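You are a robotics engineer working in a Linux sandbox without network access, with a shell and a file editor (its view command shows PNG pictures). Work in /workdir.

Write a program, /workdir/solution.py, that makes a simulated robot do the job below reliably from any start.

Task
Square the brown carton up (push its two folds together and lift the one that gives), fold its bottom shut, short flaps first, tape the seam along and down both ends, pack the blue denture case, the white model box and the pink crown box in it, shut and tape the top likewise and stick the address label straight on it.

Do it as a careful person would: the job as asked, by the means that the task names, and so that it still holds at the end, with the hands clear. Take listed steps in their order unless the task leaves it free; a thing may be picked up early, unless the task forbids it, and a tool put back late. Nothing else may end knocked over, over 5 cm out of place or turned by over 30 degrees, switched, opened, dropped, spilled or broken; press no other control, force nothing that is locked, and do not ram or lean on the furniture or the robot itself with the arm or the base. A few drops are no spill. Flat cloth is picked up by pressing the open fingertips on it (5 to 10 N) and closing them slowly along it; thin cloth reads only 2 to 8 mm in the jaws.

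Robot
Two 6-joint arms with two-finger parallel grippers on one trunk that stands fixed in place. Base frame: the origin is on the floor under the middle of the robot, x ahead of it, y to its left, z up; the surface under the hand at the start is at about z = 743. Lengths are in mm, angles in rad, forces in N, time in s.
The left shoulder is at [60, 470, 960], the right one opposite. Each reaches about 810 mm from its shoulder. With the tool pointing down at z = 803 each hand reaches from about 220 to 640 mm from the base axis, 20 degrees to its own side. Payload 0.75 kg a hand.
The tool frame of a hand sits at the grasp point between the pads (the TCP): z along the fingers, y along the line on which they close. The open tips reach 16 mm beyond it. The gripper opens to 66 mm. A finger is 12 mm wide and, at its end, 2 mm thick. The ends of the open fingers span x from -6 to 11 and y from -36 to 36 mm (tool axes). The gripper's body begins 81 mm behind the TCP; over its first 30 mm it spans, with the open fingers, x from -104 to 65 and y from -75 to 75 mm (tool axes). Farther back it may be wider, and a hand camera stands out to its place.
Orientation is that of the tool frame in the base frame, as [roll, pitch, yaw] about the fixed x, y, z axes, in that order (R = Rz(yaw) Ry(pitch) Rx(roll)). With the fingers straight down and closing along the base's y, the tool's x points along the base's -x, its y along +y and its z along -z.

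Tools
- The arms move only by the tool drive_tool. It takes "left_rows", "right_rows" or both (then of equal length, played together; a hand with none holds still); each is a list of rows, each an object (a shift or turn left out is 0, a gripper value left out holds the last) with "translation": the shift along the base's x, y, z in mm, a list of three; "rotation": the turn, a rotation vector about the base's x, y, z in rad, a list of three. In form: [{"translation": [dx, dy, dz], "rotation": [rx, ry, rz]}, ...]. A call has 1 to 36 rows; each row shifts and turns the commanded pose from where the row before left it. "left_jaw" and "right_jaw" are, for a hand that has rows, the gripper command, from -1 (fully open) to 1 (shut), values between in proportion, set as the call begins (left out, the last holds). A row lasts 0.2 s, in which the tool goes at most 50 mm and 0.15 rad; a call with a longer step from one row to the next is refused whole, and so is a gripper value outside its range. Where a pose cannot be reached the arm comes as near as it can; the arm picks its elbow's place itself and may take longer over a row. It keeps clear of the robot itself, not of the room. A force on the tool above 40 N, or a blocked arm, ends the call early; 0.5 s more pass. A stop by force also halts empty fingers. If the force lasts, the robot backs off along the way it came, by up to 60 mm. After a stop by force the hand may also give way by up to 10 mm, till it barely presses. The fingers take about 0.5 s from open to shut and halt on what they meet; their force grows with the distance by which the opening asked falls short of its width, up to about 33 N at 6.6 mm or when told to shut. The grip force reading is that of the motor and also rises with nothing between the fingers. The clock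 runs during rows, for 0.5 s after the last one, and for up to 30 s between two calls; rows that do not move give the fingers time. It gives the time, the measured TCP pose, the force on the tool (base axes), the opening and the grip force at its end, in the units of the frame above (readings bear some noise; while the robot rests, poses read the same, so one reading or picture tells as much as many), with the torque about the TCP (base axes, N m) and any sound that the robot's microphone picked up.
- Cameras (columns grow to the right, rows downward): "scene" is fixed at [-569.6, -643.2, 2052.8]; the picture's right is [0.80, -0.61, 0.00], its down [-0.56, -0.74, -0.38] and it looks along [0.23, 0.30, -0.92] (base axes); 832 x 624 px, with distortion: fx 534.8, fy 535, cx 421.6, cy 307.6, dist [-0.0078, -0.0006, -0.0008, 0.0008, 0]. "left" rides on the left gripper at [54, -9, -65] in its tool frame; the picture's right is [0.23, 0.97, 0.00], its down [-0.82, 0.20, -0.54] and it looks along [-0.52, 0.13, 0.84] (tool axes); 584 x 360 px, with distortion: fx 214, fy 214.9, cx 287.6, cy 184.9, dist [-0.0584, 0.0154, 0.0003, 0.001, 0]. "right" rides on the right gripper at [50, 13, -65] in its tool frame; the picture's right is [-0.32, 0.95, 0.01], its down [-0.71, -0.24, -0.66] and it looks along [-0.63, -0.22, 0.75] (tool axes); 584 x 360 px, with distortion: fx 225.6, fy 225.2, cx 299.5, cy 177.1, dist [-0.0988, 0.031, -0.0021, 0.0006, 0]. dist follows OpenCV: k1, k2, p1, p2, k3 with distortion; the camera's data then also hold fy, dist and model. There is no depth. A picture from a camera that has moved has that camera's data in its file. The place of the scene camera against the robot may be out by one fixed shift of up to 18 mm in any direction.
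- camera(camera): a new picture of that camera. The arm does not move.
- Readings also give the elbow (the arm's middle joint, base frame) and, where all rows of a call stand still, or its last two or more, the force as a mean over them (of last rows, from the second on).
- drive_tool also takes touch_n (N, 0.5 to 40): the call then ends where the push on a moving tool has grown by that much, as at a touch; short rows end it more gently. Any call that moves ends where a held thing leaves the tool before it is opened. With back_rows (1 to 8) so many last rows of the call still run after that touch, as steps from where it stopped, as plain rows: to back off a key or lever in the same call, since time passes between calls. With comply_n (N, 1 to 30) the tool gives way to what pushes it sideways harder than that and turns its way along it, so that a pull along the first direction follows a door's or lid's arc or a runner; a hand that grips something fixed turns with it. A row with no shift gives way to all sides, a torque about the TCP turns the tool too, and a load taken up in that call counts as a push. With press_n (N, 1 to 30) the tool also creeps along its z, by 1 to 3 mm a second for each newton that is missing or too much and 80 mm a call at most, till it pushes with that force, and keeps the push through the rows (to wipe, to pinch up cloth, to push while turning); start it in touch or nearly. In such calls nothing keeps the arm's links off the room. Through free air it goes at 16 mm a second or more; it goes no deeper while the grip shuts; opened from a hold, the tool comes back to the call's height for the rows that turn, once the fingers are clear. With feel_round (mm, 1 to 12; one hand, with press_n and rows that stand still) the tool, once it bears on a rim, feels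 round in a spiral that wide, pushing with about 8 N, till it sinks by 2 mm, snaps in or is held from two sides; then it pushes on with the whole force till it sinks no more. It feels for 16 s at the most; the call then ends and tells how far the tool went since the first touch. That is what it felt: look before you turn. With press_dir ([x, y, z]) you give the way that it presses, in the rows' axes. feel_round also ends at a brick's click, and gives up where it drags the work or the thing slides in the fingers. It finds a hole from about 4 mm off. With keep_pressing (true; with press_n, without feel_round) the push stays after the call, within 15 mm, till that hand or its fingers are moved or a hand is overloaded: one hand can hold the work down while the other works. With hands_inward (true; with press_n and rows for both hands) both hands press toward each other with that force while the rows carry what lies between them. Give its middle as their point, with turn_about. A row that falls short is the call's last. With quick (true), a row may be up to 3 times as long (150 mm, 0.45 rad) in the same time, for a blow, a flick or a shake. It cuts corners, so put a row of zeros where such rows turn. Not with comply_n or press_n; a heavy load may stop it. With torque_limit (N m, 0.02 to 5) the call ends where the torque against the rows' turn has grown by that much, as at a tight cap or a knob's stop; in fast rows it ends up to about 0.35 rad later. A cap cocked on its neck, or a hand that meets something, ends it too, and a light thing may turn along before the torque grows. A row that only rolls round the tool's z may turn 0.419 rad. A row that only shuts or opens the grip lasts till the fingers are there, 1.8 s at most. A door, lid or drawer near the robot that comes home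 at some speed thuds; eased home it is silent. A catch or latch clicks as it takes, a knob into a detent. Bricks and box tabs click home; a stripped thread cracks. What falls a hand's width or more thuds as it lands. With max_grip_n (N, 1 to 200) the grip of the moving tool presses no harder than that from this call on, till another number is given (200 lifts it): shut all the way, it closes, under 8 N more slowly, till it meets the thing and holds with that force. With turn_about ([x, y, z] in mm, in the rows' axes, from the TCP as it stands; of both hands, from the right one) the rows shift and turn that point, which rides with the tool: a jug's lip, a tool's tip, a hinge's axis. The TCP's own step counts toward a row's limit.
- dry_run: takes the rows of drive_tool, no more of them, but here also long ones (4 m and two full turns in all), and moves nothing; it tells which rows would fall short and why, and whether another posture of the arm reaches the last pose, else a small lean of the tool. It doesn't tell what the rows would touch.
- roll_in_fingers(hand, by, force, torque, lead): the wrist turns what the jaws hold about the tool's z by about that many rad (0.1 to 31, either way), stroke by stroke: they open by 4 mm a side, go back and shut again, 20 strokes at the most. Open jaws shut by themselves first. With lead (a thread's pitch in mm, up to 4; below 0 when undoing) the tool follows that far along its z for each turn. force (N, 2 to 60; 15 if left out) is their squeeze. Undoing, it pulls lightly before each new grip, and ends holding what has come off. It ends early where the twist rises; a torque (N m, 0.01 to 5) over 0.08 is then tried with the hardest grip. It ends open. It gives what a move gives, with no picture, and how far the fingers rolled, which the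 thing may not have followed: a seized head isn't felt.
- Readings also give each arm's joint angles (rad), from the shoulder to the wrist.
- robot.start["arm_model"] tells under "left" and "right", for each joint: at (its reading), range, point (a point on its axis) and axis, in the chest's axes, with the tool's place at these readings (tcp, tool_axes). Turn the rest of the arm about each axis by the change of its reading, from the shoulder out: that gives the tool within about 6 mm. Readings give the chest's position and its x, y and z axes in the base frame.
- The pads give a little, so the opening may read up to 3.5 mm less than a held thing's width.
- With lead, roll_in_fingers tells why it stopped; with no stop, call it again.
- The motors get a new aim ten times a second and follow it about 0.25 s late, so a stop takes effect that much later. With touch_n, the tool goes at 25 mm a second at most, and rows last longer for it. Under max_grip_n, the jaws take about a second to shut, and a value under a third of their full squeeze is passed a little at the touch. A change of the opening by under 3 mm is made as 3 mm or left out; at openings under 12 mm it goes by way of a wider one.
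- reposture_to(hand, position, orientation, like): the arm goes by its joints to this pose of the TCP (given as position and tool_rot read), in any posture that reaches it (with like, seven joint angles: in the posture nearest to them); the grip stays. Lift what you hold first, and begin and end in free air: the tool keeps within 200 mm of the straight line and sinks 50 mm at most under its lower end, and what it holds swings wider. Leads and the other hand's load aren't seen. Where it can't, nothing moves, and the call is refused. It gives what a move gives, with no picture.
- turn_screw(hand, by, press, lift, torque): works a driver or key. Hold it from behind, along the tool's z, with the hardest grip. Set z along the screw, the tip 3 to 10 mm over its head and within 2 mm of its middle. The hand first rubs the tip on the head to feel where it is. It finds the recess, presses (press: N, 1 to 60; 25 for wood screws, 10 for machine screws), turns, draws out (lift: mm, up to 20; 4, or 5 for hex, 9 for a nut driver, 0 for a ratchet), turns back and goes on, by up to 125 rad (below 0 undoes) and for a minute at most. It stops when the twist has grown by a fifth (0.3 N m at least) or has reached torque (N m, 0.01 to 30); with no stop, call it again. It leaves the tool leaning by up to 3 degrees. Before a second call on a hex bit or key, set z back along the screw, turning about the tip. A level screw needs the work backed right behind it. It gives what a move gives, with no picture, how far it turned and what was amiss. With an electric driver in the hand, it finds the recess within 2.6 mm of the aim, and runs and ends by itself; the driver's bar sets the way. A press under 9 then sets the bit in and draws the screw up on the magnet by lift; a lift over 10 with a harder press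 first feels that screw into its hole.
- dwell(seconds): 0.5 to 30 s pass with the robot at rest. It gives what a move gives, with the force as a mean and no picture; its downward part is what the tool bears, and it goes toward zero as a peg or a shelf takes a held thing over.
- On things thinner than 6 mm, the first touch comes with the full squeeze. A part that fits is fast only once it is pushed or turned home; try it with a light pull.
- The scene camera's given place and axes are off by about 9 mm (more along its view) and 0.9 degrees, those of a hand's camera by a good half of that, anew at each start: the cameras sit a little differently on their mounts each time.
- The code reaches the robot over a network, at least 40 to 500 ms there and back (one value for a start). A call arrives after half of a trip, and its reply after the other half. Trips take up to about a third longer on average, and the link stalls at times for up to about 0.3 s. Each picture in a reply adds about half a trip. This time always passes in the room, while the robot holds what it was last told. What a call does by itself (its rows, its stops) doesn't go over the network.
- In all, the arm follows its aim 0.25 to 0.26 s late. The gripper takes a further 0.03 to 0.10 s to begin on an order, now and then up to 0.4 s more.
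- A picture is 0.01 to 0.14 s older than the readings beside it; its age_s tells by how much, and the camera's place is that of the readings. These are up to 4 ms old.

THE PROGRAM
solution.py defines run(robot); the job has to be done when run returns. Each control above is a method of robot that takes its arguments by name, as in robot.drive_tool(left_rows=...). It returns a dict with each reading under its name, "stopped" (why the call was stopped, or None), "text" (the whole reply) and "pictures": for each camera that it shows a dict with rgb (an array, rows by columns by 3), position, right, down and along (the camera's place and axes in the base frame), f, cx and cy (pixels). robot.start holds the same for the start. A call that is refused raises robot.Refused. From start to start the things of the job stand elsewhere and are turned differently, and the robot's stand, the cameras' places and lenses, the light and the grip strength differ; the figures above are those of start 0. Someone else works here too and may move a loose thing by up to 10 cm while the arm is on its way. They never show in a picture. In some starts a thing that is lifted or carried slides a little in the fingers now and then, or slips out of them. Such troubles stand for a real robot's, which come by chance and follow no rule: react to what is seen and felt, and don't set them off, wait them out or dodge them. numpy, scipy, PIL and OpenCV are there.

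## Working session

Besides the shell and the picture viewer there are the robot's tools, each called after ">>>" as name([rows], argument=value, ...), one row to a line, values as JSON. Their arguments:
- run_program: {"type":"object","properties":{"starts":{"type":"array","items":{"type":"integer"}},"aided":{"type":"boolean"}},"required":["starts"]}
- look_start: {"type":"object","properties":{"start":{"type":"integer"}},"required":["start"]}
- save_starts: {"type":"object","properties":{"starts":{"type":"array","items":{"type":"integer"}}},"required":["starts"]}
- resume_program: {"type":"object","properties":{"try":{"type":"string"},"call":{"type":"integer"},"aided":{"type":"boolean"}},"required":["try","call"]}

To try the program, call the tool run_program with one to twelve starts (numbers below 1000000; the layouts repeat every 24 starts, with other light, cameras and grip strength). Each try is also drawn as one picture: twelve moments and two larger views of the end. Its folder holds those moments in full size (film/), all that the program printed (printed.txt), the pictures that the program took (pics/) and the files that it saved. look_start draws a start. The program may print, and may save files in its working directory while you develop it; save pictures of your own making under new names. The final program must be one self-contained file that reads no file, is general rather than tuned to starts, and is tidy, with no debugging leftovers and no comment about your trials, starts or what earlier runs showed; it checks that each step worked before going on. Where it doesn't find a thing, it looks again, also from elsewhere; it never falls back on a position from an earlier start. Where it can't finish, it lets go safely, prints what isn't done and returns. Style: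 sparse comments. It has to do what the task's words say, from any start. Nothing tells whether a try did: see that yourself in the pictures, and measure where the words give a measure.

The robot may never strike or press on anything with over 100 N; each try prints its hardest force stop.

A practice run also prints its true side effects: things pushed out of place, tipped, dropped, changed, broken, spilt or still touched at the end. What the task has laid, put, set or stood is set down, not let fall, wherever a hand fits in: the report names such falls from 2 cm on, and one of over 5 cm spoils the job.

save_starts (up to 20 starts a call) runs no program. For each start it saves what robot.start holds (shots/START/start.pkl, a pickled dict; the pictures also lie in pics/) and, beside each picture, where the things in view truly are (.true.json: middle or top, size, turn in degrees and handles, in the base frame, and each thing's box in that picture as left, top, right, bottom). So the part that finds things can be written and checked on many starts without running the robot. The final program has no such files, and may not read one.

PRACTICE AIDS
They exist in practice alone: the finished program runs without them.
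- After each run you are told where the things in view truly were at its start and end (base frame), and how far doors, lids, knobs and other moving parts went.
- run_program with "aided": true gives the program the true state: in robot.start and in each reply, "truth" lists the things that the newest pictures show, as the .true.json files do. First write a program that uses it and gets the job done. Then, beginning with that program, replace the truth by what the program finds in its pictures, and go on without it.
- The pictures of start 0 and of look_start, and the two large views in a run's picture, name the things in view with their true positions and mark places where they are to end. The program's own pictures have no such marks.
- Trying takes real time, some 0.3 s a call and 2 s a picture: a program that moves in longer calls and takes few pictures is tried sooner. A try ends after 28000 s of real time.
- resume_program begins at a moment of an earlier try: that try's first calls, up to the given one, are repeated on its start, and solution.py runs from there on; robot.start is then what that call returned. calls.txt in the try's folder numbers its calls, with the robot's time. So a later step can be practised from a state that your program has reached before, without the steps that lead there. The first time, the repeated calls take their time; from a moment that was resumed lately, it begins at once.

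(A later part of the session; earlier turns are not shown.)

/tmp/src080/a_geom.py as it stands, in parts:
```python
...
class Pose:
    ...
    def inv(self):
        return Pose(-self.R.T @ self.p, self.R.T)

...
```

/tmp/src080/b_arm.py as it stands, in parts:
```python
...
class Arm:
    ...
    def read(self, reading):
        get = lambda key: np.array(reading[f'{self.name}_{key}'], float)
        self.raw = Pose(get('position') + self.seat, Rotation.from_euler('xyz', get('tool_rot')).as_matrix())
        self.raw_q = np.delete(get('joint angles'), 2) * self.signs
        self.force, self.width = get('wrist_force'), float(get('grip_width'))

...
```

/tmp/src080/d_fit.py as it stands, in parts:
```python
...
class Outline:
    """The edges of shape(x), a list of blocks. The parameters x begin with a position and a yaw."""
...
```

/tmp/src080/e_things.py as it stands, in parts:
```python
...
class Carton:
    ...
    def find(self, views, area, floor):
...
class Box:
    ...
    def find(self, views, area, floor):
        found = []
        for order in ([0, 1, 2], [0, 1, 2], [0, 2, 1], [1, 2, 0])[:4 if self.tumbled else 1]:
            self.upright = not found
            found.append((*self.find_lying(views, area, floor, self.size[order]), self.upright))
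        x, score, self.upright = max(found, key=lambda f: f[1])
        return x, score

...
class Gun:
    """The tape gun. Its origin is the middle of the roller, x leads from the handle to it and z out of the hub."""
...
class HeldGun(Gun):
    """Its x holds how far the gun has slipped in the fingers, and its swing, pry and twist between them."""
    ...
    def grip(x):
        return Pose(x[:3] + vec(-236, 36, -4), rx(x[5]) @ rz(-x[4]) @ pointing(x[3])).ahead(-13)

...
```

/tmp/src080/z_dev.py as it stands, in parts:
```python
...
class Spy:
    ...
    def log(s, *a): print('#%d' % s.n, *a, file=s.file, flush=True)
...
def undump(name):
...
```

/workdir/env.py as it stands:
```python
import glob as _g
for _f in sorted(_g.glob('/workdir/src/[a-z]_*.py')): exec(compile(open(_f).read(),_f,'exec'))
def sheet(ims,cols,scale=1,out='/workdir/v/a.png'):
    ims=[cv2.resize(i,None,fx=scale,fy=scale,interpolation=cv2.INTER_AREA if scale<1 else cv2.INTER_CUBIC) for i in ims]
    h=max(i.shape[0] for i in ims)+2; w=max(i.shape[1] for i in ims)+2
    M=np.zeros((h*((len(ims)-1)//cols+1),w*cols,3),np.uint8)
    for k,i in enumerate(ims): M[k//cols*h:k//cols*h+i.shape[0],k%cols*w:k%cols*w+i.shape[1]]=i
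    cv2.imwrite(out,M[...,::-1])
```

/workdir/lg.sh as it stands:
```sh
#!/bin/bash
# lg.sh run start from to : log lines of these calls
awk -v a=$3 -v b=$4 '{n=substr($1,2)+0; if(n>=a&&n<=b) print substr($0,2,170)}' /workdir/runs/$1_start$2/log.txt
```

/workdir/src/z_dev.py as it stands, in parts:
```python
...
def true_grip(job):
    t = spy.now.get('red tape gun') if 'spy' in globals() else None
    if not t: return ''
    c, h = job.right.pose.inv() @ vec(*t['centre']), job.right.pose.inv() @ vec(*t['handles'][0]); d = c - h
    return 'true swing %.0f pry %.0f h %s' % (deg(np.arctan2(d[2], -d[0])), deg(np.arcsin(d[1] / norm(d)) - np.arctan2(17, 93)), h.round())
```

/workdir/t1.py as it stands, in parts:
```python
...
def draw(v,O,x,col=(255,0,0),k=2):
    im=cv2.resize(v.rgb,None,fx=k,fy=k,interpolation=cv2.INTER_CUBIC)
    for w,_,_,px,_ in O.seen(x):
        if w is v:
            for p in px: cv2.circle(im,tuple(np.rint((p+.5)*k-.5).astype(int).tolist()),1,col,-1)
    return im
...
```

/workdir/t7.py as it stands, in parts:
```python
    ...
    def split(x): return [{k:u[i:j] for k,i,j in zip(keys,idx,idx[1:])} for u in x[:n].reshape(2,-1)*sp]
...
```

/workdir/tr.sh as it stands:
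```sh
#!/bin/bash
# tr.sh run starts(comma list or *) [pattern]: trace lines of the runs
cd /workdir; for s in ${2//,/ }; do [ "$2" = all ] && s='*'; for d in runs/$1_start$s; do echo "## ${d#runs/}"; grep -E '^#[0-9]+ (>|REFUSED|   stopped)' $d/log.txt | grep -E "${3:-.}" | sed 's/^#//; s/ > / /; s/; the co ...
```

```bash
cd /workdir && ./tr.sh 080 20 | head -14; ./lg.sh 080 20 137 215 | grep -E 'unfold:(1465|1472|1473|1482)' | cut -c1-150
```

```text
## 080_start20
120 == survey cpu 45
120 == clear_space cpu 46
125 c 437 -182 738 -75 88 0 0 0 0 0.53 C=[423, -114, 745] y-76 t0 lw=2
137 c 382 -240 738 -84 88 0 0 0 0 0.57 C=[379, -171, 745] y-85 t0 lw=2
152 unfold failed 36 15.4
160 c 382 -248 738 -83 88 0 0 0 0 0.56 C=[378, -178, 745] y-84 t0 lw=2
176 unfold failed 36 15.6
184 c 382 -256 738 -83 88 0 0 0 0 0.51 C=[378, -185, 745] y-84 t0 lw=2
198 unfold failed 36 15.8
206 c 382 -266 738 -83 88 0 0 0 0 0.49 C=[377, -196, 745] y-83 t0 lw=2
218 c 378 -246 738 -86 88 0 0 0 0 0.55 C=[377, -176, 745] y-87 t0 lw=2
233 unfold failed 24 -53.1
241 c 399 -181 738 -83 88 0 0 0 0 0.74 C=[394, -111, 745] y-83 t0 lw=2
143 unfold:1465 L tip -184,-0,4 lag 3,0,-3 push 0,0,-4 F -18,-9,16 w29 R tip 181,-4,4 lag -0,4,-3 push 0,0,-4 F 0,-9,22 w30
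149 unfold:1472 L tip -174,3,4 lag 1,-3,-0 push 17,0,-2 F -16,4,0 w30 R tip 174,-2,5 lag -0,2,2 push -15,0,0 F 20,2,2 w30
150 unfold:1473 R tip 173,-1,26 lag 0,1,1 push -15,0,0 F 19,2,-4 w30
151 unfold:1482 L tip -174,2,4 lag 0,-2,-0 push 13,-0,0 F 1,8,-0 w30 R tip 169,-0,58 lag -7,0,2 push -13,0,-2 F 19,-2,-2 w30
152 unfold:1482 L tip -172,4,4 lag 7,-4,-0 push 9,-0,0 F -36,-11,10 w30 R tip 166,1,85 lag -8,-1,-1 push -9,0,-2 F 16,-1,-1 w30
167 unfold:1465 L tip -184,0,4 lag 3,-0,-3 push 0,0,-4 F -14,-7,14 w30 R tip 182,-3,4 lag -0,3,-3 push 0,0,-4 F 0,-8,21 w31
173 unfold:1472 L tip -174,2,5 lag 0,-2,-0 push 17,-0,-2 F -16,2,-1 w30 R tip 174,-1,5 lag -1,1,2 push -15,-0,0 F 21,1,1 w30
174 unfold:1473 R tip 173,-0,27 lag -0,0,-0 push -15,-0,0 F 19,2,-4 w30
175 unfold:1482 L tip -175,2,5 lag 1,-2,-0 push 13,0,0 F -10,3,2 w30 R tip 168,-0,59 lag -6,0,0 push -13,-0,-2 F 20,-2,-2 w30
176 unfold:1482 L tip -172,3,4 lag 7,-3,0 push 9,-0,0 F -34,-8,11 w30 R tip 166,1,85 lag -9,-1,-1 push -9,0,-2 F 16,-1,-1 w30
189 unfold:1465 L tip -183,0,4 lag 2,-0,-3 push 0,0,-4 F -18,-9,14 w29 R tip 181,-1,4 lag -0,1,-3 push 0,0,-4 F 1,-6,17 w31
195 unfold:1472 L tip -173,-1,5 lag 0,1,-1 push 17,0,-2 F -21,-0,0 w30 R tip 175,-3,5 lag -1,3,3 push -15,0,0 F 22,2,0 w30
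196 unfold:1473 R tip 174,-2,27 lag -1,2,1 push -15,0,0 F 19,-0,-4 w30
197 unfold:1482 L tip -174,-1,5 lag -1,1,-0 push 13,-0,0 F 2,8,0 w30 R tip 170,-1,60 lag -7,1,0 push -13,0,-2 F 21,-0,-2 w30
198 unfold:1482 L tip -170,2,4 lag 5,-2,-0 push 9,-0,0 F -36,-9,9 w30 R tip 168,1,87 lag -10,-1,-1 push -9,0,-2 F 17,-0,-1 w30
--
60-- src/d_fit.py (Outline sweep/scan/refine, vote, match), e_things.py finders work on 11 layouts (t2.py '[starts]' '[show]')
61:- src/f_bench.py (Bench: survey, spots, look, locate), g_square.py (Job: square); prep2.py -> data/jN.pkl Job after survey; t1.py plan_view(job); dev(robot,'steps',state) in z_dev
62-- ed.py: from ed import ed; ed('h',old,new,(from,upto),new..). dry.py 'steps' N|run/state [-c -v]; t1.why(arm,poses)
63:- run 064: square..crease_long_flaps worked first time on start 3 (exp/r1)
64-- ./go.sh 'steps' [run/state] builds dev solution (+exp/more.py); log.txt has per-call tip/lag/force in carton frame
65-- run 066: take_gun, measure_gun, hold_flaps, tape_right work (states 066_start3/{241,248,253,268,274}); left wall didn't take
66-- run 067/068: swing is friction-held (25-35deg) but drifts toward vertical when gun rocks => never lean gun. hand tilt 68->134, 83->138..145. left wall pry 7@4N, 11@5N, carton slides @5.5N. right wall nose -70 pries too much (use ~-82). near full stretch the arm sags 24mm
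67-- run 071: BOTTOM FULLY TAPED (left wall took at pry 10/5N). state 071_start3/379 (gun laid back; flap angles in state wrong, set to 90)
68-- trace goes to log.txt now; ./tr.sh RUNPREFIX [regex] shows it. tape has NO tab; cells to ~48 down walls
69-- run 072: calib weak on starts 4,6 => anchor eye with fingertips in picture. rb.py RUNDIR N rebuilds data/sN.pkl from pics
--
77-- run 075: tape span is laid only if the next contact is <~50mm along the path (else snap) => roll up the left wall. right wall lag_x>3 = roller over the edge. other worker moves boxes even when the hand is 50mm above. rail lands on short flap at x>45
78:076 (full, aided): ok 2,7,13,15,17,22; fail 0 (held up in look), 5 (gun lifted away), 6 (square), 8/10/11 (turn)
79-- 078: clamp pivots about one fingertip pair if hands form a V; gap 34 or 7N fixes
80-- 076: 'rip' may come only on lifting (tape had taken); elbow can hyperextend past straight (q3<KINK) -> keep q3>0.45; 'out of reach' does NOT reset the command; body guard = stand model +7mm
81:- src renamed: g_turn h_square i_fold j_tape k_pack l_label
82-- work sweet spot: x 340-420, y -110..-170, yaw -80..-90 (limits: left wrist singular in short flap if yaw>-76; right reach at left wall)
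83-- 080: full aided run after clamp/slide/clear_space/rip/adrift fixes: starts 0,5,6,8,10,11,16,18,19,20,21,23
```

```bash
cd /workdir && ./tr.sh 080 20 | sed -n 15,20p; for d in runs/080_start* runs/076_start*; do echo -n "${d#runs/}: "; python3 - $d <<'E'
import re,sys
L=open(sys.argv[1]+'/log.txt').read().split('\n')
out=[]
for i,l in enumerate(L):
    if 'unfold:' in l and 'push 0,0,-4' in l:
        t=re.findall(r'tip (\S+) lag (\S+)',l); cur='touch L%s R%s'%(t[0][0].split(',')[2],t[1][0].split(',')[2])
    if 'unfold:' in l and 'push 17' in l:
        p=re.findall(r'tip (\S+) lag (\S+)',L[i-1]); t=re.findall(r'tip (\S+) lag (\S+)',l)
        z=lambda a:int(a[0].split(',')[2]); g=lambda a:int(a[0].split(',')[2])+int(a[1].split(',')[2])
        res=[k for k in L[i:i+7] if 'unfold failed' in k or 'trouble' in k]
        out.append('%s pre L%d R%d(goal %d) press L%d R%d %s'%(cur,z(p[0]),z(p[1]),g(p[1]),z(t[0]),z(t[1]),res[0][-14:] if res else 'ok'))
print(' | '.join(out))
E
done
```

```text
253 c 375 -245 738 -85 88 0 0 0 0 0.54 C=[373, -175, 745] y-85 t0 lw=2
286 c 374 -266 738 -88 9 0 0 0 0 0.52 C=[377, -255, 745] y-86 t0 lw=80
286 == square cpu 56
286 turn to [ 380. -160.] -83 13
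316 c 382 -158 740 -82 3 1 -1 1 -0 0.61 C=[313, -164, 860] y-82 t90 lw=86
316 == stand_on_top cpu 61
080_start0: touch L3 R3 pre L3 R7(goal 7) press L4 R6 ok
080_start10: touch L2 R5 pre L2 R8(goal 8) press L2 R8 ok
080_start11: touch L3 R4 pre L3 R8(goal 7) press L4 R8 ok
080_start16: touch L5 R3 pre L5 R4(goal 6) press L5 R4 fold', 'move']
080_start18: touch L3 R4 pre L4 R8(goal 8) press L4 R7 ok
080_start19: touch L3 R3 pre L4 R7(goal 6) press L4 R7 ok
080_start20: touch L4 R4 pre L4 R6(goal 7) press L4 R5 failed 36 15.4 | touch L4 R4 pre L4 R6(goal 7) press L5 R5 failed 36 15.6 | touch L4 R4 pre L4 R5(goal 8) press L5 R5 failed 36 15.8 | touch L4 R4 pre L7 R7(goal 7) press L17 R6 ailed 24 -53.1 | touch L4 R4 pre L5 R10(goal 10) press L6 R8 ok
080_start21: touch L5 R1 pre L5 R6(goal 5) press L5 R5 ok
080_start23: touch L4 R2 pre L6 R5(goal 5) press L14 R8 ailed 24 -64.7 | touch L4 R2 pre L4 R5(goal 5) press L4 R4 ok
080_start5: touch L3 R2 pre L3 R4(goal 6) press L4 R3 ok
080_start6: touch L6 R2 pre L6 R6(goal 5) press L6 R6 ok
080_start8: touch L5 R2 pre L5 R6(goal 6) press L6 R6 ok
076_start0: touch L3 R3 pre L3 R7(goal 7) press L4 R7 ok
076_start10: touch L2 R4 pre L2 R7(goal 7) press L2 R6 ok
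076_start11: touch L3 R4 pre L3 R8(goal 7) press L3 R7 ok
076_start13: touch L5 R4 pre L5 R9(goal 8) press L4 R8 ok
076_start15: touch L5 R2 pre L6 R7(goal 5) press L5 R7 ok
076_start17: touch L3 R2 pre L7 R6(goal 6) press L18 R7 ailed 24 -63.9 | touch L3 R2 pre L3 R4(goal 4) press L3 R2 ok
076_start2: touch L3 R4 pre L4 R9(goal 8) press L3 R8 ok
076_start22: touch L5 R2 pre L5 R7(goal 6) press L6 R7 ok
076_start5: touch L3 R2 pre L4 R5(goal 6) press L3 R4 ok
076_start6: 
076_start7: touch L6 R2 pre L6 R7(goal 5) press L6 R7 ok
076_start8: touch L5 R2 pre L5 R5(goal 6) press L5 R5 ok
```

```bash
cd /workdir && for d in runs/080_start* runs/076_start*; do echo "## ${d#runs/}: $(grep -oE 'h \[ *-?[0-9]+\.' $d/log.txt | tr -d 'h[. ' | tr '\n' ' ')"; grep -E -A1 'left the tool|thud' $d/log.txt | grep -vE '^--' | sed -E 's/; the commanded.*//; s/ lag.* F / F /' | cut -c1-130 | paste - - | cut -c1-210; done
```

```text
## 080_start0: 1 1 1 3 -4 -4 -3 -2 
## 080_start10: 3 3 4 7 25 25 25 25 25 25 26 26 26 26 26 27 
#818    stopped in row 5 (right hand): the held thing left the tool	#818 > trouble a thing has slipped out of the right hand ['<lambda>', 'tape_ends', 'take_gun', 'move', 'play', 'note', 'note']
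## 080_start11: 2 3 6 9 0 2 4 7 
## 080_start16: 
#156    heard: thud	#156 look:1225 R tip 57,-109,260 F -1,4,2 w66
## 080_start18: 5 8 9 13 0 2 1 4 
## 080_start19: 3 3 6 7 10 -2 -0 -1 1 
## 080_start20: 2 1 6 -7 -6 -6 -2 -6 -3 -5 -1 
## 080_start21: 5 5 10 2 4 4 2 4 
## 080_start23: 10 11 11 16 6 13 
#499    stopped in row 14 (right hand): the held thing left the tool	#499 > trouble a thing has slipped out of the right hand ['lay_gun', 'move', 'play', 'note', 'note']
## 080_start5: 3 3 4 7 8 12 
#528    heard: thud	#528 set_down:2016 L tip -261,-44,37 F -1,-1,-4 w66
## 080_start6: 1 1 4 
#162    stopped in row 5 (left hand): the held thing left the tool	#162 pick_up:1998 L tip -246,3,69 F 2,1,-0 w33
#483    heard: thud | stopped in row 14 (right hand): the held thing left the tool	#483 > trouble a thing has slipped out of the right hand ['lay_gun', 'reach', 'go', 'play', 'note', 'note']
## 080_start8: -1 0 1 4 -3 -1 10 13 
#625    stopped in row 3 (right hand): the held thing left the tool	#625 set_down:2007 R tip 29,25,3 F -2,0,1 w38
## 076_start0: -1 -2 -0 1 -3 -1 -1 3 -3 -4 -2 -3 
## 076_start10: 
## 076_start11: 
## 076_start13: -2 -4 -1 2 -5 -8 -5 -4 
## 076_start15: 7 7 11 0 3 3 7 
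## 076_start17: 1 5 7 9 3 6 6 17 
## 076_start2: 5 5 9 2 6 5 7 
## 076_start22: 6 9 7 10 1 7 4 5 10 
## 076_start5: 3 490 480 474 474 215 202 202 
## 076_start6: 
## 076_start7: 5 10 12 21 12 19 17 -0 5 2 6 10 
## 076_start8: -0 0 1 3 
```

```bash
cd /workdir && ./lg.sh 080 10 808 860 | grep -v 'look:' | cut -c1-140; ./lg.sh 080 23 493 503 | cut -c1-140; ./lg.sh 080 6 160 164 | cut -c1-140
```

```text
808 > see tape 629 -249 761 30 0.75 [([594.0, -270.0, 759.0], 31.0)]
809 take_gun:1672 R tip 262,40,-43 lag -5,-0,-3 push 0,0,0 F 1,-7,2 w46
811 > see tape 631 -248 761 30 0.72 [([594.0, -270.0, 759.0], 31.0)]
812 take_gun:1676 R tip 261,43,-43 lag -4,-0,-3 push 0,0,0 F 0,-7,1 w46
813 take_gun:1677 R tip 254,42,-46 lag 2,-0,1 push 0,0,0 F 1,-7,2 w46
814 take_gun:1677 R tip 255,41,-49 lag 1,1,3 push 0,0,0 F -1,9,-4 w46
815 take_gun:1677 R tip 256,41,-46 lag 0,1,1 push 0,0,0 F -1,-0,-4 w46
816 take_gun:1676 R tip 257,42,-72 lag -1,-0,0 push 0,0,0 F -0,0,2 w46
817 take_gun:1678 R tip 258,41,-73 lag -1,1,1 push 0,0,0 F -0,-0,3 w22
818    stopped in row 5 (right hand): the held thing left the tool; the commanded pose is now the measured one
818 > trouble a thing has slipped out of the right hand ['<lambda>', 'tape_ends', 'take_gun', 'move', 'play', 'note', 'note']
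819 attempt:1259 L tip -125,-38,198 lag 1,0,5 push 0,0,0 F 11,2,4 w66 R tip 270,6,-2 lag 0,-0,-1 push 0,0,0 F -1,-0,-4 w40
820 attempt:1259 L tip -192,-58,313 lag 6,0,-0 push 0,0,0 F -0,1,-4 w66 R tip 269,10,113 lag 1,-3,-7 push 0,0,0 F 0,1,-3 w40
826 > see tape 614 -257 761 31 0.64 [([582.0, -277.0, 759.0], 31.0)]
831 > see carton 420 -100 732 -75 0 90 90 90 90 0.57 C=[483, -76, 778] y-74 t90 fb=90 ft=40 kb=90 kt=44 lb=89 lt=86 lw=89 rt=86
837 > bare -132..-112 -96..96 112..132
838 take_gun:1670 R tip 264,28,46 lag -2,-3,-8 push 0,0,0 F 0,-8,0 w46
839 take_gun:1672 R tip 264,28,-18 lag -2,-4,-9 push 0,0,0 F -0,2,2 w46
841 > see tape 616 -255 761 31 0.74 [([582.0, -277.0, 759.0], 31.0)]
842 take_gun:1672 R tip 262,32,-36 lag -2,-4,-10 push 0,0,0 F 1,-7,1 w46
844 > see tape 618 -253 761 31 0.75 [([582.0, -277.0, 759.0], 31.0)]
845 take_gun:1676 R tip 262,33,-37 lag -3,-3,-9 push 0,0,0 F 0,-8,2 w46
846 take_gun:1677 R tip 258,30,-46 lag 1,-1,-0 push 0,0,0 F -1,0,2 w46
847 take_gun:1677 R tip 259,28,-47 lag 0,1,1 push 0,0,0 F 1,1,2 w46
848 take_gun:1676 R tip 259,29,-71 lag 1,0,-0 push 0,0,0 F 1,0,3 w46
849 take_gun:1678 R tip 259,29,-72 lag 1,1,-0 push 0,0,0 F -0,-1,3 w22
850 take_gun:1685 R tip 277,-32,88 lag 1,-2,-5 push 0,0,0 F 0,0,-7 w22
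851 take_gun:1685 R tip 222,161,153 lag -0,-1,-1 push 0,0,0 F -1,-8,-3 w22
852 take_gun:1685 R tip 222,164,217 lag -0,-4,-5 push 0,0,0 F -0,1,-10 w22
853 station:1142 L tip -471,-4,218 lag 5,0,1 push 0,0,0 F 4,4,1 w66
854 guide:1753 R tip 104,5,327 lag 2,-4,-8 push 0,0,0 F -2,8,-1 w22
860 > held [-10.  -0.  11. 119.  -2.  -1.] 0.38 true swing 115 pry 0 h [25.  1. 14.]
493 > held [-12.   2.   4. 133.  -1.   1.] 0.56 true swing 134 pry -2 h [13. -3. 21.]
494 guide:1753 R tip 109,0,324 lag -1,0,3 push 0,0,0 F 3,-5,-11 w22
494 > lay 20 [63, 40]
495 lay_gun:1722 R tip 206,197,361 lag -1,-0,-1 push 0,0,0 F 0,-0,0 w22
496 lay_gun:1722 R tip 214,222,314 lag -0,1,-2 push 0,0,0 F -0,0,-1 w22
497 lay_gun:1722 R tip 253,168,142 lag 0,-0,-0 push 0,0,0 F -1,0,-1 w22
498 lay_gun:1726 R tip 252,169,99 lag 0,-2,-12 push 0,0,0 F -0,0,8 w22
499    stopped in row 14 (right hand): the held thing left the tool; the commanded pose is now the measured one
499 > trouble a thing has slipped out of the right hand ['lay_gun', 'move', 'play', 'note', 'note']
500 attempt:1259 L tip -81,-215,267 lag 1,-0,0 push 0,0,0 F -5,1,-5 w66 R tip 349,84,5 lag -1,-2,-2 push 0,0,0 F -0,-2,-3 w40
501 attempt:1259 L tip -158,-211,407 lag 3,1,-7 push 0,0,0 F 2,-2,-0 w66 R tip 350,87,120 lag -2,-4,-7 push 0,0,0 F -0,-0,-4 w40
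502 look:1225 R tip 374,245,212 lag -4,-4,-10 push 0,0,0 F 0,-5,2 w66
503 look:1225 R tip 369,246,166 lag -0,1,-1 push 0,0,0 F 2,-7,-1 w66
160 pick_up:1990 L tip -229,12,27 lag -2,1,-1 push 0,0,0 F -6,-7,3 w66
161 pick_up:1991 L tip -229,14,28 lag -3,-0,-1 push 0,0,0 F -4,-3,1 w56
161 > picked blue denture case left [78. 54. 41.] 55.9 5
162    stopped in row 5 (left hand): the held thing left the tool; the commanded pose is now the measured one
162 pick_up:1998 L tip -246,3,69 lag -5,-4,63 push 0,0,0 F 2,1,-0 w33
163 > trouble a thing has slipped out of the left hand ['<lambda>', 'move_box', 'pick_up', 'move', 'move', 'play', 'note', 'note']
164 attempt:1259 L tip -241,9,160 lag -5,-4,-14 push 0,0,0 F -2,-1,-4 w40 R tip 167,43,293 lag -1,-0,5 push 0,0,0 F -1,-0,2 w66
```

```bash
cd /workdir && cat src/e_things.py src/d_fit.py
```

```text
# ---------------------------------------------------------------- the things

BENCH, FEEDER = 743, 75
LENGTH, WIDTH, HEIGHT, FLAP, BOARD = 200, 140, 91, 71, 4
SIDES = LEFT, RIGHT, NEAR, FAR = range(4)


def frame(x):
    return Pose(x[:3], rz(x[3]))


class Carton:
    """Its x holds the point of the table under its middle, its yaw, its skew and the angles of the four flaps
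    that are up or, while it lies, toward the robot. Its length runs from the left arm to the right one."""
    name = 'carton'

    def __init__(self):
        self.x, self.lying, self.lower, self.taped = None, True, 0, False

    def middle(self, x):
        if self.lying:
            return frame(x) @ Pose(UP * (WIDTH / 2 * cosd(x[4]) + BOARD), rx(90))
        return frame(x).raised(HEIGHT / 2 + (BOARD / 2 if self.lower else FLAP))

    @property
    def rim(self):
        return self.middle(self.x).raised(HEIGHT / 2)

    @property
    def flaps(self):
        return self.x[5:]

    def blocks(self, x):
        across, pose, blocks = rz(-x[4]) @ EY * WIDTH / 2, self.middle(x), []
        for side, wall in enumerate((Pose(-EX * LENGTH / 2, rz(180 - x[4])), Pose(EX * LENGTH / 2, rz(-x[4])),
                                     Pose(-across, rz(-90)), Pose(across, rz(90)))):
            wall = pose @ wall @ Pose(EX * BOARD / 2)
            length, top = (WIDTH, HEIGHT / 2 - 3.5) if side < NEAR else (LENGTH, HEIGHT / 2)
            blocks.append(Block(wall, (BOARD, length, 2 * top)))
            for end, angle in ((1, x[5 + side]), (-1, self.lower)):
                hinge = wall @ Pose(UP * end * top, ry(-end * angle))
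                blocks.append(Block(hinge.ahead(end * FLAP / 2), (BOARD, length - 6, FLAP)))
        return blocks

    def turned(self, spot):
        """The carton after a quarter turn away from the robot."""
        other = copy.copy(self)
        other.lying, other.lower, other.taped = not self.lying, self.lower if self.lying else 90, False
        other.x = vec(*spot.p, spot.yaw, 2, 0, 0, 0, 0)
        return other

    def find(self, views, area, floor):
        if self.x is None:
            return self.find_flat(views, area, floor)
        outline = Outline(self.blocks, self.x, views, step=12)
        found = (self.find_flat(views, area, floor) if self.x[4] > 85
                 else self.fit(outline, outline.sweep(self.x, 44, range(-15, 16, 3))))
        if found[1] > 0.48:
            return found
        guesses = [x for skew in ((0,) if self.lower or self.taped else range(0, 81 if self.lying else 41, 10))
                   for x in outline.sweep(changed(self.x, 4, skew), 140, range(-48, 49, 6))]
        return max(found, self.fit(outline, sorted(guesses, key=outline.score)[-5:]), key=lambda f: f[1])

    def fit(self, outline, guesses, again=True):
        fixed, found = self.lying or self.taped, []
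        for x in guesses:
            lean = vec(*rz(x[3])[:, 0] * -self.lying * WIDTH / 2 * sind(1) * cosd(x[4]), 0, 1, 0, 0, 0, 0)
            x = max((x + k * lean for k in range(-12, 13, 2) if not (k and (self.lower or self.taped))), key=outline.score)
            for side in () if fixed else SIDES:
                angles = [a for a in range(-12, 91, 3) if side >= NEAR or abs(a - self.flaps[side]) < 36]
                x = outline.scan(x, 5 + side, angles)
            found.append(outline.refine(x, (8, 8, 0.3, 4, 4) + (0 if fixed else 6,) * 4))
        rating = lambda f: outline.score(f[0]) * f[1]
        best = max(found, key=rating)
        if again and best[1] < 0.75:
            return max(best, self.fit(outline, [changed(best[0], [3, 4], best[0][3:5] + d) for d in (-3, 3)], False), key=rating)
        return best

    def find_flat(self, views, area, floor):
        creases = [((-170, y), (170, y)) for y in (-115, -44, 44, 115)]
        folds = [((x, -115), (x, 115)) for x in (-170, 170)] + [((x, 45 * s), (x, 115 * s)) for x in (-34, -26) for s in (-1, 1)]
        found = []
        for z in (-2, 8, 18) if self.x is None else (9,):
            points = grid(*area, 4, floor + z)
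            tones, seen = zip(*(view.pick(view.tone, points) for view in views))
            seen = ndimage.binary_erosion(seen, np.ones((1, 3, 3)))[..., None]
            u, v = ((g * seen).sum(0) / (seen.sum(0) + 0.1 * len(views)) for g in np.gradient(tones, axis=(2, 1)))
            slope = [(a * b).sum(-1).astype(np.float32) for a, b in ((u, u), (u, v), (v, v))]
            found.append(match(points, [(folds, lambda yaw: ridges(slope, yaw, 0.02)),
                                        (creases, lambda yaw: ridges(slope, yaw + 90, 0.02))], range(-170, 10, 2)))
        pose, _ = max(found, key=lambda f: f[1])
        x = vec(*pose.raised(-10).p, pose.yaw, 88, 0, 0, 0, 0)
        x, share = Outline(self.blocks, x, views, step=16).refine(x, (9, 9, 9 if self.x is None else 0.3, 3))
        return x, 1.25 * share


class Box:
    """One of the things to pack. Its x holds the middle of its bottom, its yaw and its size."""

    def __init__(self, name, size, radius, colour, patch_colour, patch):
        self.name, self.size, self.radius = name, vec(*size), radius
        self.colour, self.patch_colour, self.patch = colour, patch_colour, patch
        self.x, self.tumbled, self.upright = None, False, True

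    def blocks(self, x):
        length, width, y = self.patch * x[[4, 5, 5]] * self.upright
        body = frame(x).raised(x[6] / 2), x[4:7]
        return [Rounded(*body, self.radius) if self.radius else Block(*body),
                Block(frame(x) @ Pose((0, y, x[6])), (length, width, 0))]

    def find(self, views, area, floor):
        found = []
        for order in ([0, 1, 2], [0, 1, 2], [0, 2, 1], [1, 2, 0])[:4 if self.tumbled else 1]:
            self.upright = not found
            found.append((*self.find_lying(views, area, floor, self.size[order]), self.upright))
        x, score, self.upright = max(found, key=lambda f: f[1])
        return x, score

    def find_lying(self, views, area, floor, size):
        points, (length, width, y) = grid(*area, 2.5, floor + size[2]), self.patch * size[[0, 1, 1]] * self.upright
        body = vote(views, points, self.colour)
        parts = [(oblong(0.82 * size[0], 0.72 * size[1] - y, -y / 2), body), (oblong(*size[:2] + 20), 1 - body)]
        if self.upright:
            parts.append((oblong(0.8 * length, 0.6 * width, y), vote(views, points, self.patch_colour)))
        pose, score = match(points, parts, range(0, 360 if y else 180, 6))
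        x = vec(*pose.p[:2], floor, pose.yaw, *size)
        outline = Outline(self.blocks, x, nearest(views, pose.p), step=5)
        x, share = outline.refine(outline.sweep(x, 4, range(-12, 13, 4))[0], (5, 5, 0.3, 6, 3, 2, 2), (2, 1.5, 1, 0.8, 0.8))
        return x, min(score, share)


class Label:
    """The label on its feeder; its x axis leads from the free end to the feeder."""
    name = 'address label'
    x = None

    @staticmethod
    def blocks(x):
        return [Block(frame(x), (114, 76, 0)), Block(frame(x) @ Pose(-3 * EX), (20, 62, 0))]

    @property
    def feeder(self):
        return Block(frame(self.x) @ Pose((32, 0, -38)), (110, 120, 74))

    def find(self, views, area, floor):
        points = grid(*area, 3, floor + FEEDER)
        white = vote(views, points, 'white')
        pose, score = match(points, [(oblong(12, 54), vote(views, points, 'red')), (oblong(104, 68), white),
                                     (oblong(134, 96), 1 - white)], range(-90, 90, 4))
        x = vec(*pose.p, pose.yaw)
        x, share = Outline(self.blocks, x, nearest(views, pose.p)).refine(x, (5, 5, 3, 4))
        return x, min(score, share)


class Gun:
    """The tape gun. Its origin is the middle of the roller, x leads from the handle to it and z out of the hub."""
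    name = 'tape gun'
    hub = vec(-106, 60, 1)
    parts = (Drum(Pose(hub), (110, 110, 50)), Drum(Pose(hub), (76, 76, 50.2)), Drum(Pose(), (23, 23, 52)),
             Block(Pose((-233, 36, 0)), (126, 21, 29)))
    x = None

    def pose(self, x):
        return frame(x) @ Pose(-self.hub)

    def blocks(self, x):
        return [self.pose(x) @ part for part in self.parts]

    def find(self, views, area, floor):
        points = grid(*area, 4, floor + 54)
        red = vote(views, points, 'red')
        pose, score = match(points, [(circle(28), red), (circle(47), vote(views, points, 'brown')), (circle(66), 1 - red),
                                     ([((-180, -24), (-75, -24))], vote(views, points - 18 * UP, 'red'))], range(0, 360, 4))
        x = vec(*pose.p[:2], floor + 29, pose.yaw)
        outline = Outline(self.blocks, x, nearest(views, pose.p))
        x, share = outline.refine(outline.sweep(x, 8, range(-12, 13, 2))[0], (5, 5, 2, 4))
        return x, min(score, share)


class HeldGun(Gun):
    """Its x holds how far the gun has slipped in the fingers, and its swing, pry and twist between them."""
    bulk = vec((0, 0, 14, 15), (0, 0, -14, 15), (-35, 18, 0, 30), (-180, 36, 0, 18),
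               *[(30 * cosd(a) - 107, 30 * sind(a) + 60, 0, 29) for a in range(0, 360, 60)])
    x = vec(-3, 1, 4, 139, 0, 0)

    def __init__(self, arm):
        self.arm = arm

    @staticmethod
    def grip(x):
        return Pose(x[:3] + vec(-236, 36, -4), rx(x[5]) @ rz(-x[4]) @ pointing(x[3])).ahead(-13)

    def find(self, views):
        hand = self.arm.pose
        shape = lambda x: [pose @ part for pose in [hand @ self.grip(x).inv()] for part in self.parts]
        outline = Outline(shape, self.x, views)
        x = self.x
        for slips, swings in (((0,), np.arange(106, 165, 1.5) - x[3]), (range(-18, 25, 6), np.arange(-6, 7, 1.5))):
            x = outline.best(x, [vec(x[0] + slip, 1, 4, x[3] + swing, pry, 0)
                                 for slip in slips for swing in swings for pry in np.arange(-8, 11, 1.5)])
        return outline.refine(x, (6, 2, 4, 3, 3, 3))


def nearest(views, point, count=8):
    return sorted((v for v in views if v.pick(v.clear, point[None])[1][0]), key=lambda v: norm(v.pose.p - point))[:count]


# ---------------------------------------------------------------- fitting blocks to pictures

class Outline:
    """The edges of shape(x), a list of blocks. The parameters x begin with a position and a yaw."""

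    def __init__(self, shape, x, views, screens=(), step=8):
        self.shape, self.views, self.screens = shape, views, list(screens)
        self.samples = [block.edges(step) for block in shape(x)]

    def points(self, blocks):
        return np.vstack([b.pose @ (s[:, 0] * b.size / 2) for b, s in zip(blocks, self.samples)])

    def seen(self, x, cell=6):
        """For each view: the numbers, places, pixels and normals of the samples in sight, one to a cell of pixels."""
        blocks = self.shape(x)
        points = self.points(blocks)
        along, facing = np.vstack([s[:, 1:] @ b.pose.R.T for b, s in zip(blocks, self.samples)]).transpose(1, 0, 2)
        for view in self.views:
            rays = unit(points - view.pose.p)
            own = np.flatnonzero(view.pick(view.clear, points)[1] & (abs((rays * facing).sum(1)) < 0.13)
                                 & (abs((rays * along).sum(1)) < 0.96))
            for block in blocks + self.screens:
                own = own[~block.hides(view.pose.p, points[own])]
            if len(own) > 5:
                own = own[np.unique(view.project(points[own])[0] // cell @ (1, 1e5), return_index=True)[1]]
                pixels = view.project(points[own])[0]
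                yield view, own, points[own], pixels, unit(view.project(points[own] + along[own])[0] - pixels)[:, ::-1] * (1, -1)

    @staticmethod
    def support(view, pixels, normals):
        column, row = np.moveaxis(np.clip(pixels / 2 + 0.5, 0, np.array(view.lines.shape[:0:-1]) - 1).astype(int), -1, 0)
        return view.lines[np.rint(heading(normals.T) / 15).astype(int) % 12, row, column].sum(-1, dtype=float) - 0.06 * len(normals)

    def score(self, x):
        return sum(self.support(view, pixels, normals) for view, _, _, pixels, normals in self.seen(x))

    def sweep(self, x, reach, turns, keep=3):
        """The best few of all shifts within reach at each of the turns."""
        shifts = grid((-reach, -reach), (reach + 1, reach + 1), max(4, reach / 22), 0)
        scores = np.zeros((len(turns),) + shifts.shape[:2])
        for score, yaw in zip(scores, turns):
            for view, _, points, _, normals in self.seen(changed(x, 3, x[3] + yaw)):
                score += self.support(view, view.project(points[::2] + shifts[:, :, None])[0], normals[::2])
        peaks = sorted(np.argwhere(scores == ndimage.maximum_filter(scores, 5)), key=lambda p: -scores[tuple(p)])
        return [np.concatenate([x[:3] + shifts[i, j], [x[3] + turns[k]], x[4:]]) for k, i, j in peaks[:keep]]

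    def best(self, x, options):
        """The best of many options that are seen much like x."""
        points = np.array([self.points(self.shape(option)) for option in options])
        return options[np.argmax(sum(self.support(view, view.project(points[:, own])[0], normals)
                                     for view, own, _, _, normals in self.seen(x)))]

    def scan(self, x, index, values):
        return max((changed(x, index, v) for v in values), key=self.score)

    def refine(self, x, spread, widths=(3, 2, 1.5, 1, 1, 0.8)):
        """Draws the edges to those in the pictures. Returns x and the share of the samples that lie on one."""
        start, spread, share = x, np.array(spread, float), 0
        free = np.flatnonzero(spread)
        offsets = np.arange(-7, 7.1, 0.5)
        for width in widths:
            nearby = np.array([self.points(self.shape(changed(x, i, x[i] + 0.1))) for i in free])
            H, g, hits = np.diag(spread[free] ** -2.0), (start - x)[free] / spread[free] ** 2, [[False]]
            for view, own, points, pixels, normals in self.seen(x, 1):
                across = pixels[:, None] + offsets[:, None] * normals[:, None]
                profile = sum(cv2.remap(view.tone, (across + t * normals[:, None, ::-1] * (1, -1)).astype(np.float32),
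                                        None, cv2.INTER_LINEAR) for t in (-1.5, 0, 1.5)) / 3
                slope = norm(profile[:, 2:] - profile[:, :-2], axis=-1)
                before, here, after = slope[:, :-2], slope[:, 1:-1], slope[:, 2:]
                place = offsets[2:-2] + 0.25 * (after - before) / np.maximum(2 * here - before - after, 1e-6)
                clearness = (here >= np.maximum(before, after)) * here ** 2 / (here ** 2 + 0.03 ** 2)
                weight = clearness * np.exp(-0.5 * (place / width) ** 2)
                weight /= weight.sum(1, keepdims=True) + 0.3
                J = ((view.project(nearby[:, own])[0] - pixels) * normals).sum(-1) * 10
                H += J * weight.sum(1) @ J.T / width ** 2
                g += J @ (weight * place).sum(1) / width ** 2
                close = np.maximum(view.focus[0] / norm(points - view.pose.p, axis=1, keepdims=True), 1)
                hits.append(((clearness > 0.4) & (abs(place) < close)).any(1))
            x, share = changed(x, free, x[free] + np.linalg.solve(H, g)), np.concatenate(hits).mean()
        return x, share


def changed(x, index, value):
    x = np.array(x, float)
    x[index] = value
    return x


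def grid(low, high, cell, z):
    return np.stack(np.meshgrid(np.arange(low[0], high[0], cell), np.arange(low[1], high[1], cell), [float(z)]), -1)[:, :, 0]


def vote(views, points, colour):
    """The share of the views in which each point has the colour."""
    values, seen = zip(*(view.pick(view.mask(colour).astype(np.float32), points) for view in views))
    return (np.array(values) * seen).sum(0) / (np.sum(seen, 0) + 0.03 * len(views))


def match(points, marks, yaws):
    """Where on a level grid a pattern fits best. Its marks are lines, each with a map that is high along them."""
    cell, best = points[0, 1, 0] - points[0, 0, 0], (-1, None)
    for yaw in yaws:
        score = 1
        for lines, layer in marks:
            dots = np.vstack([np.linspace(a, b, int(norm(vec(*a) - b)) + 1) for a, b in lines]) @ rz(yaw)[:2, :2].T / cell
            half = int(abs(dots).max()) + 1.5
            kernel = np.histogram2d(dots[:, 1], dots[:, 0], np.arange(-half, half + 1))[0] / len(dots)
            layer = (layer(yaw) if callable(layer) else layer).astype(np.float32)
            score = score * cv2.filter2D(layer, -1, kernel, borderType=cv2.BORDER_CONSTANT)
        if score.max() > best[0]:
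            best = score.max(), Pose(points.reshape(-1, 3)[score.argmax()], rz(yaw))
    return best[1], abs(best[0]) ** (1 / len(marks))


def loop(corners):
    return list(zip(corners, np.roll(corners, 1, 0)))


def oblong(length, width, y=0):
    return loop(vec((1, 1), (1, -1), (-1, -1), (-1, 1)) * (length / 2, width / 2) + (0, y))


def circle(radius):
    return loop([rz(a)[:2, 0] * radius for a in range(0, 360, 30)])


def rim_points(half_length, half_width):
    return np.vstack([np.linspace((*a, 0), (*b, 0), 9)[1:] for a, b in oblong(2 * half_length, 2 * half_width)])
```

```bash
cd /workdir && export OMP_NUM_THREADS=1; ls runs/080_start10/v8[4-6]*.pkl runs/080_start23/v5*.pkl | tr '\n' ' '; cat > /tmp/f.py <<'E'
exec(open('t1.py').read())
import glob
ims=[]
vs=[]
for n in (857,860):
    job,v,T=undump('runs/080_start10/v%d.pkl'%n); vs+=v
x,sh=job.held.find(vs); print(x,sh, T.get('red tape gun'))
hand=job.right.pose
shape=lambda x:[hand@HeldGun.grip(x).inv()@p for p in Gun.parts]
O=Outline(shape,x,vs); ims+=[draw(v,O,x,k=1) for v in vs]
vs=[]
for n in (541,544):
    f=sorted(glob.glob('runs/080_start23/v54*.pkl'))[-1-(n==541)]
    job,v,T=undump(f); vs+=v
print(T.get('red tape gun'), job.gun_home)
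x,sh=job.gun.find(vs,(job.gun.x-150,job.gun.x+150),job.floor); print(x,sh)
O=Outline(job.gun.blocks,x,vs); ims+=[draw(v,O,x,k=1) for v in vs]
sheet(ims,2)
E
python3 /tmp/f.py
```

```text
runs/080_start10/v841.pkl runs/080_start10/v844.pkl runs/080_start10/v857.pkl runs/080_start10/v860.pkl runs/080_start10/v865.pkl runs/080_start23/v506.pkl runs/080_start23/v509.pkl runs/080_start23/v512.pkl runs/080_start23/v515.pkl runs/080_start23/v518.pkl runs/080_start23/v521.pkl runs/080_start23/v524.pkl runs/080_start23/v527.pkl runs/080_start23/v530.pkl runs/080_start23/v533.pkl runs/080_start23/v536.pkl runs/080_start23/v539.pkl runs/080_start23/v542.pkl runs/080_start23/v545.pkl [ -9.8  -0.5  10.6 119.2  -1.8  -0.7] 0.3804347826086957 {'name': 'red tape gun', 'centre': [461.0, -145.0, 1063.0], 'size': [307.0, 125.0, 58.0], 'yaw': 50.0, 'tilt': 66, 'foot_top_z': [900.0, 1226.0], 'handles': [[434.0, -198.0, 1137.0]]}
{'name': 'red tape gun', 'centre': [485.0, -413.0, 762.0], 'size': [307.0, 125.0, 58.0], 'yaw': 35.0, 'tilt': 176, 'foot_top_z': [721.0, 803.0], 'handles': [[399.0, -453.0, 755.0]]} [ 608.1 -289.6  766.5   50.6]
[ 525.4 -396.2  764.9   20.8] 0.22572178477690288
```

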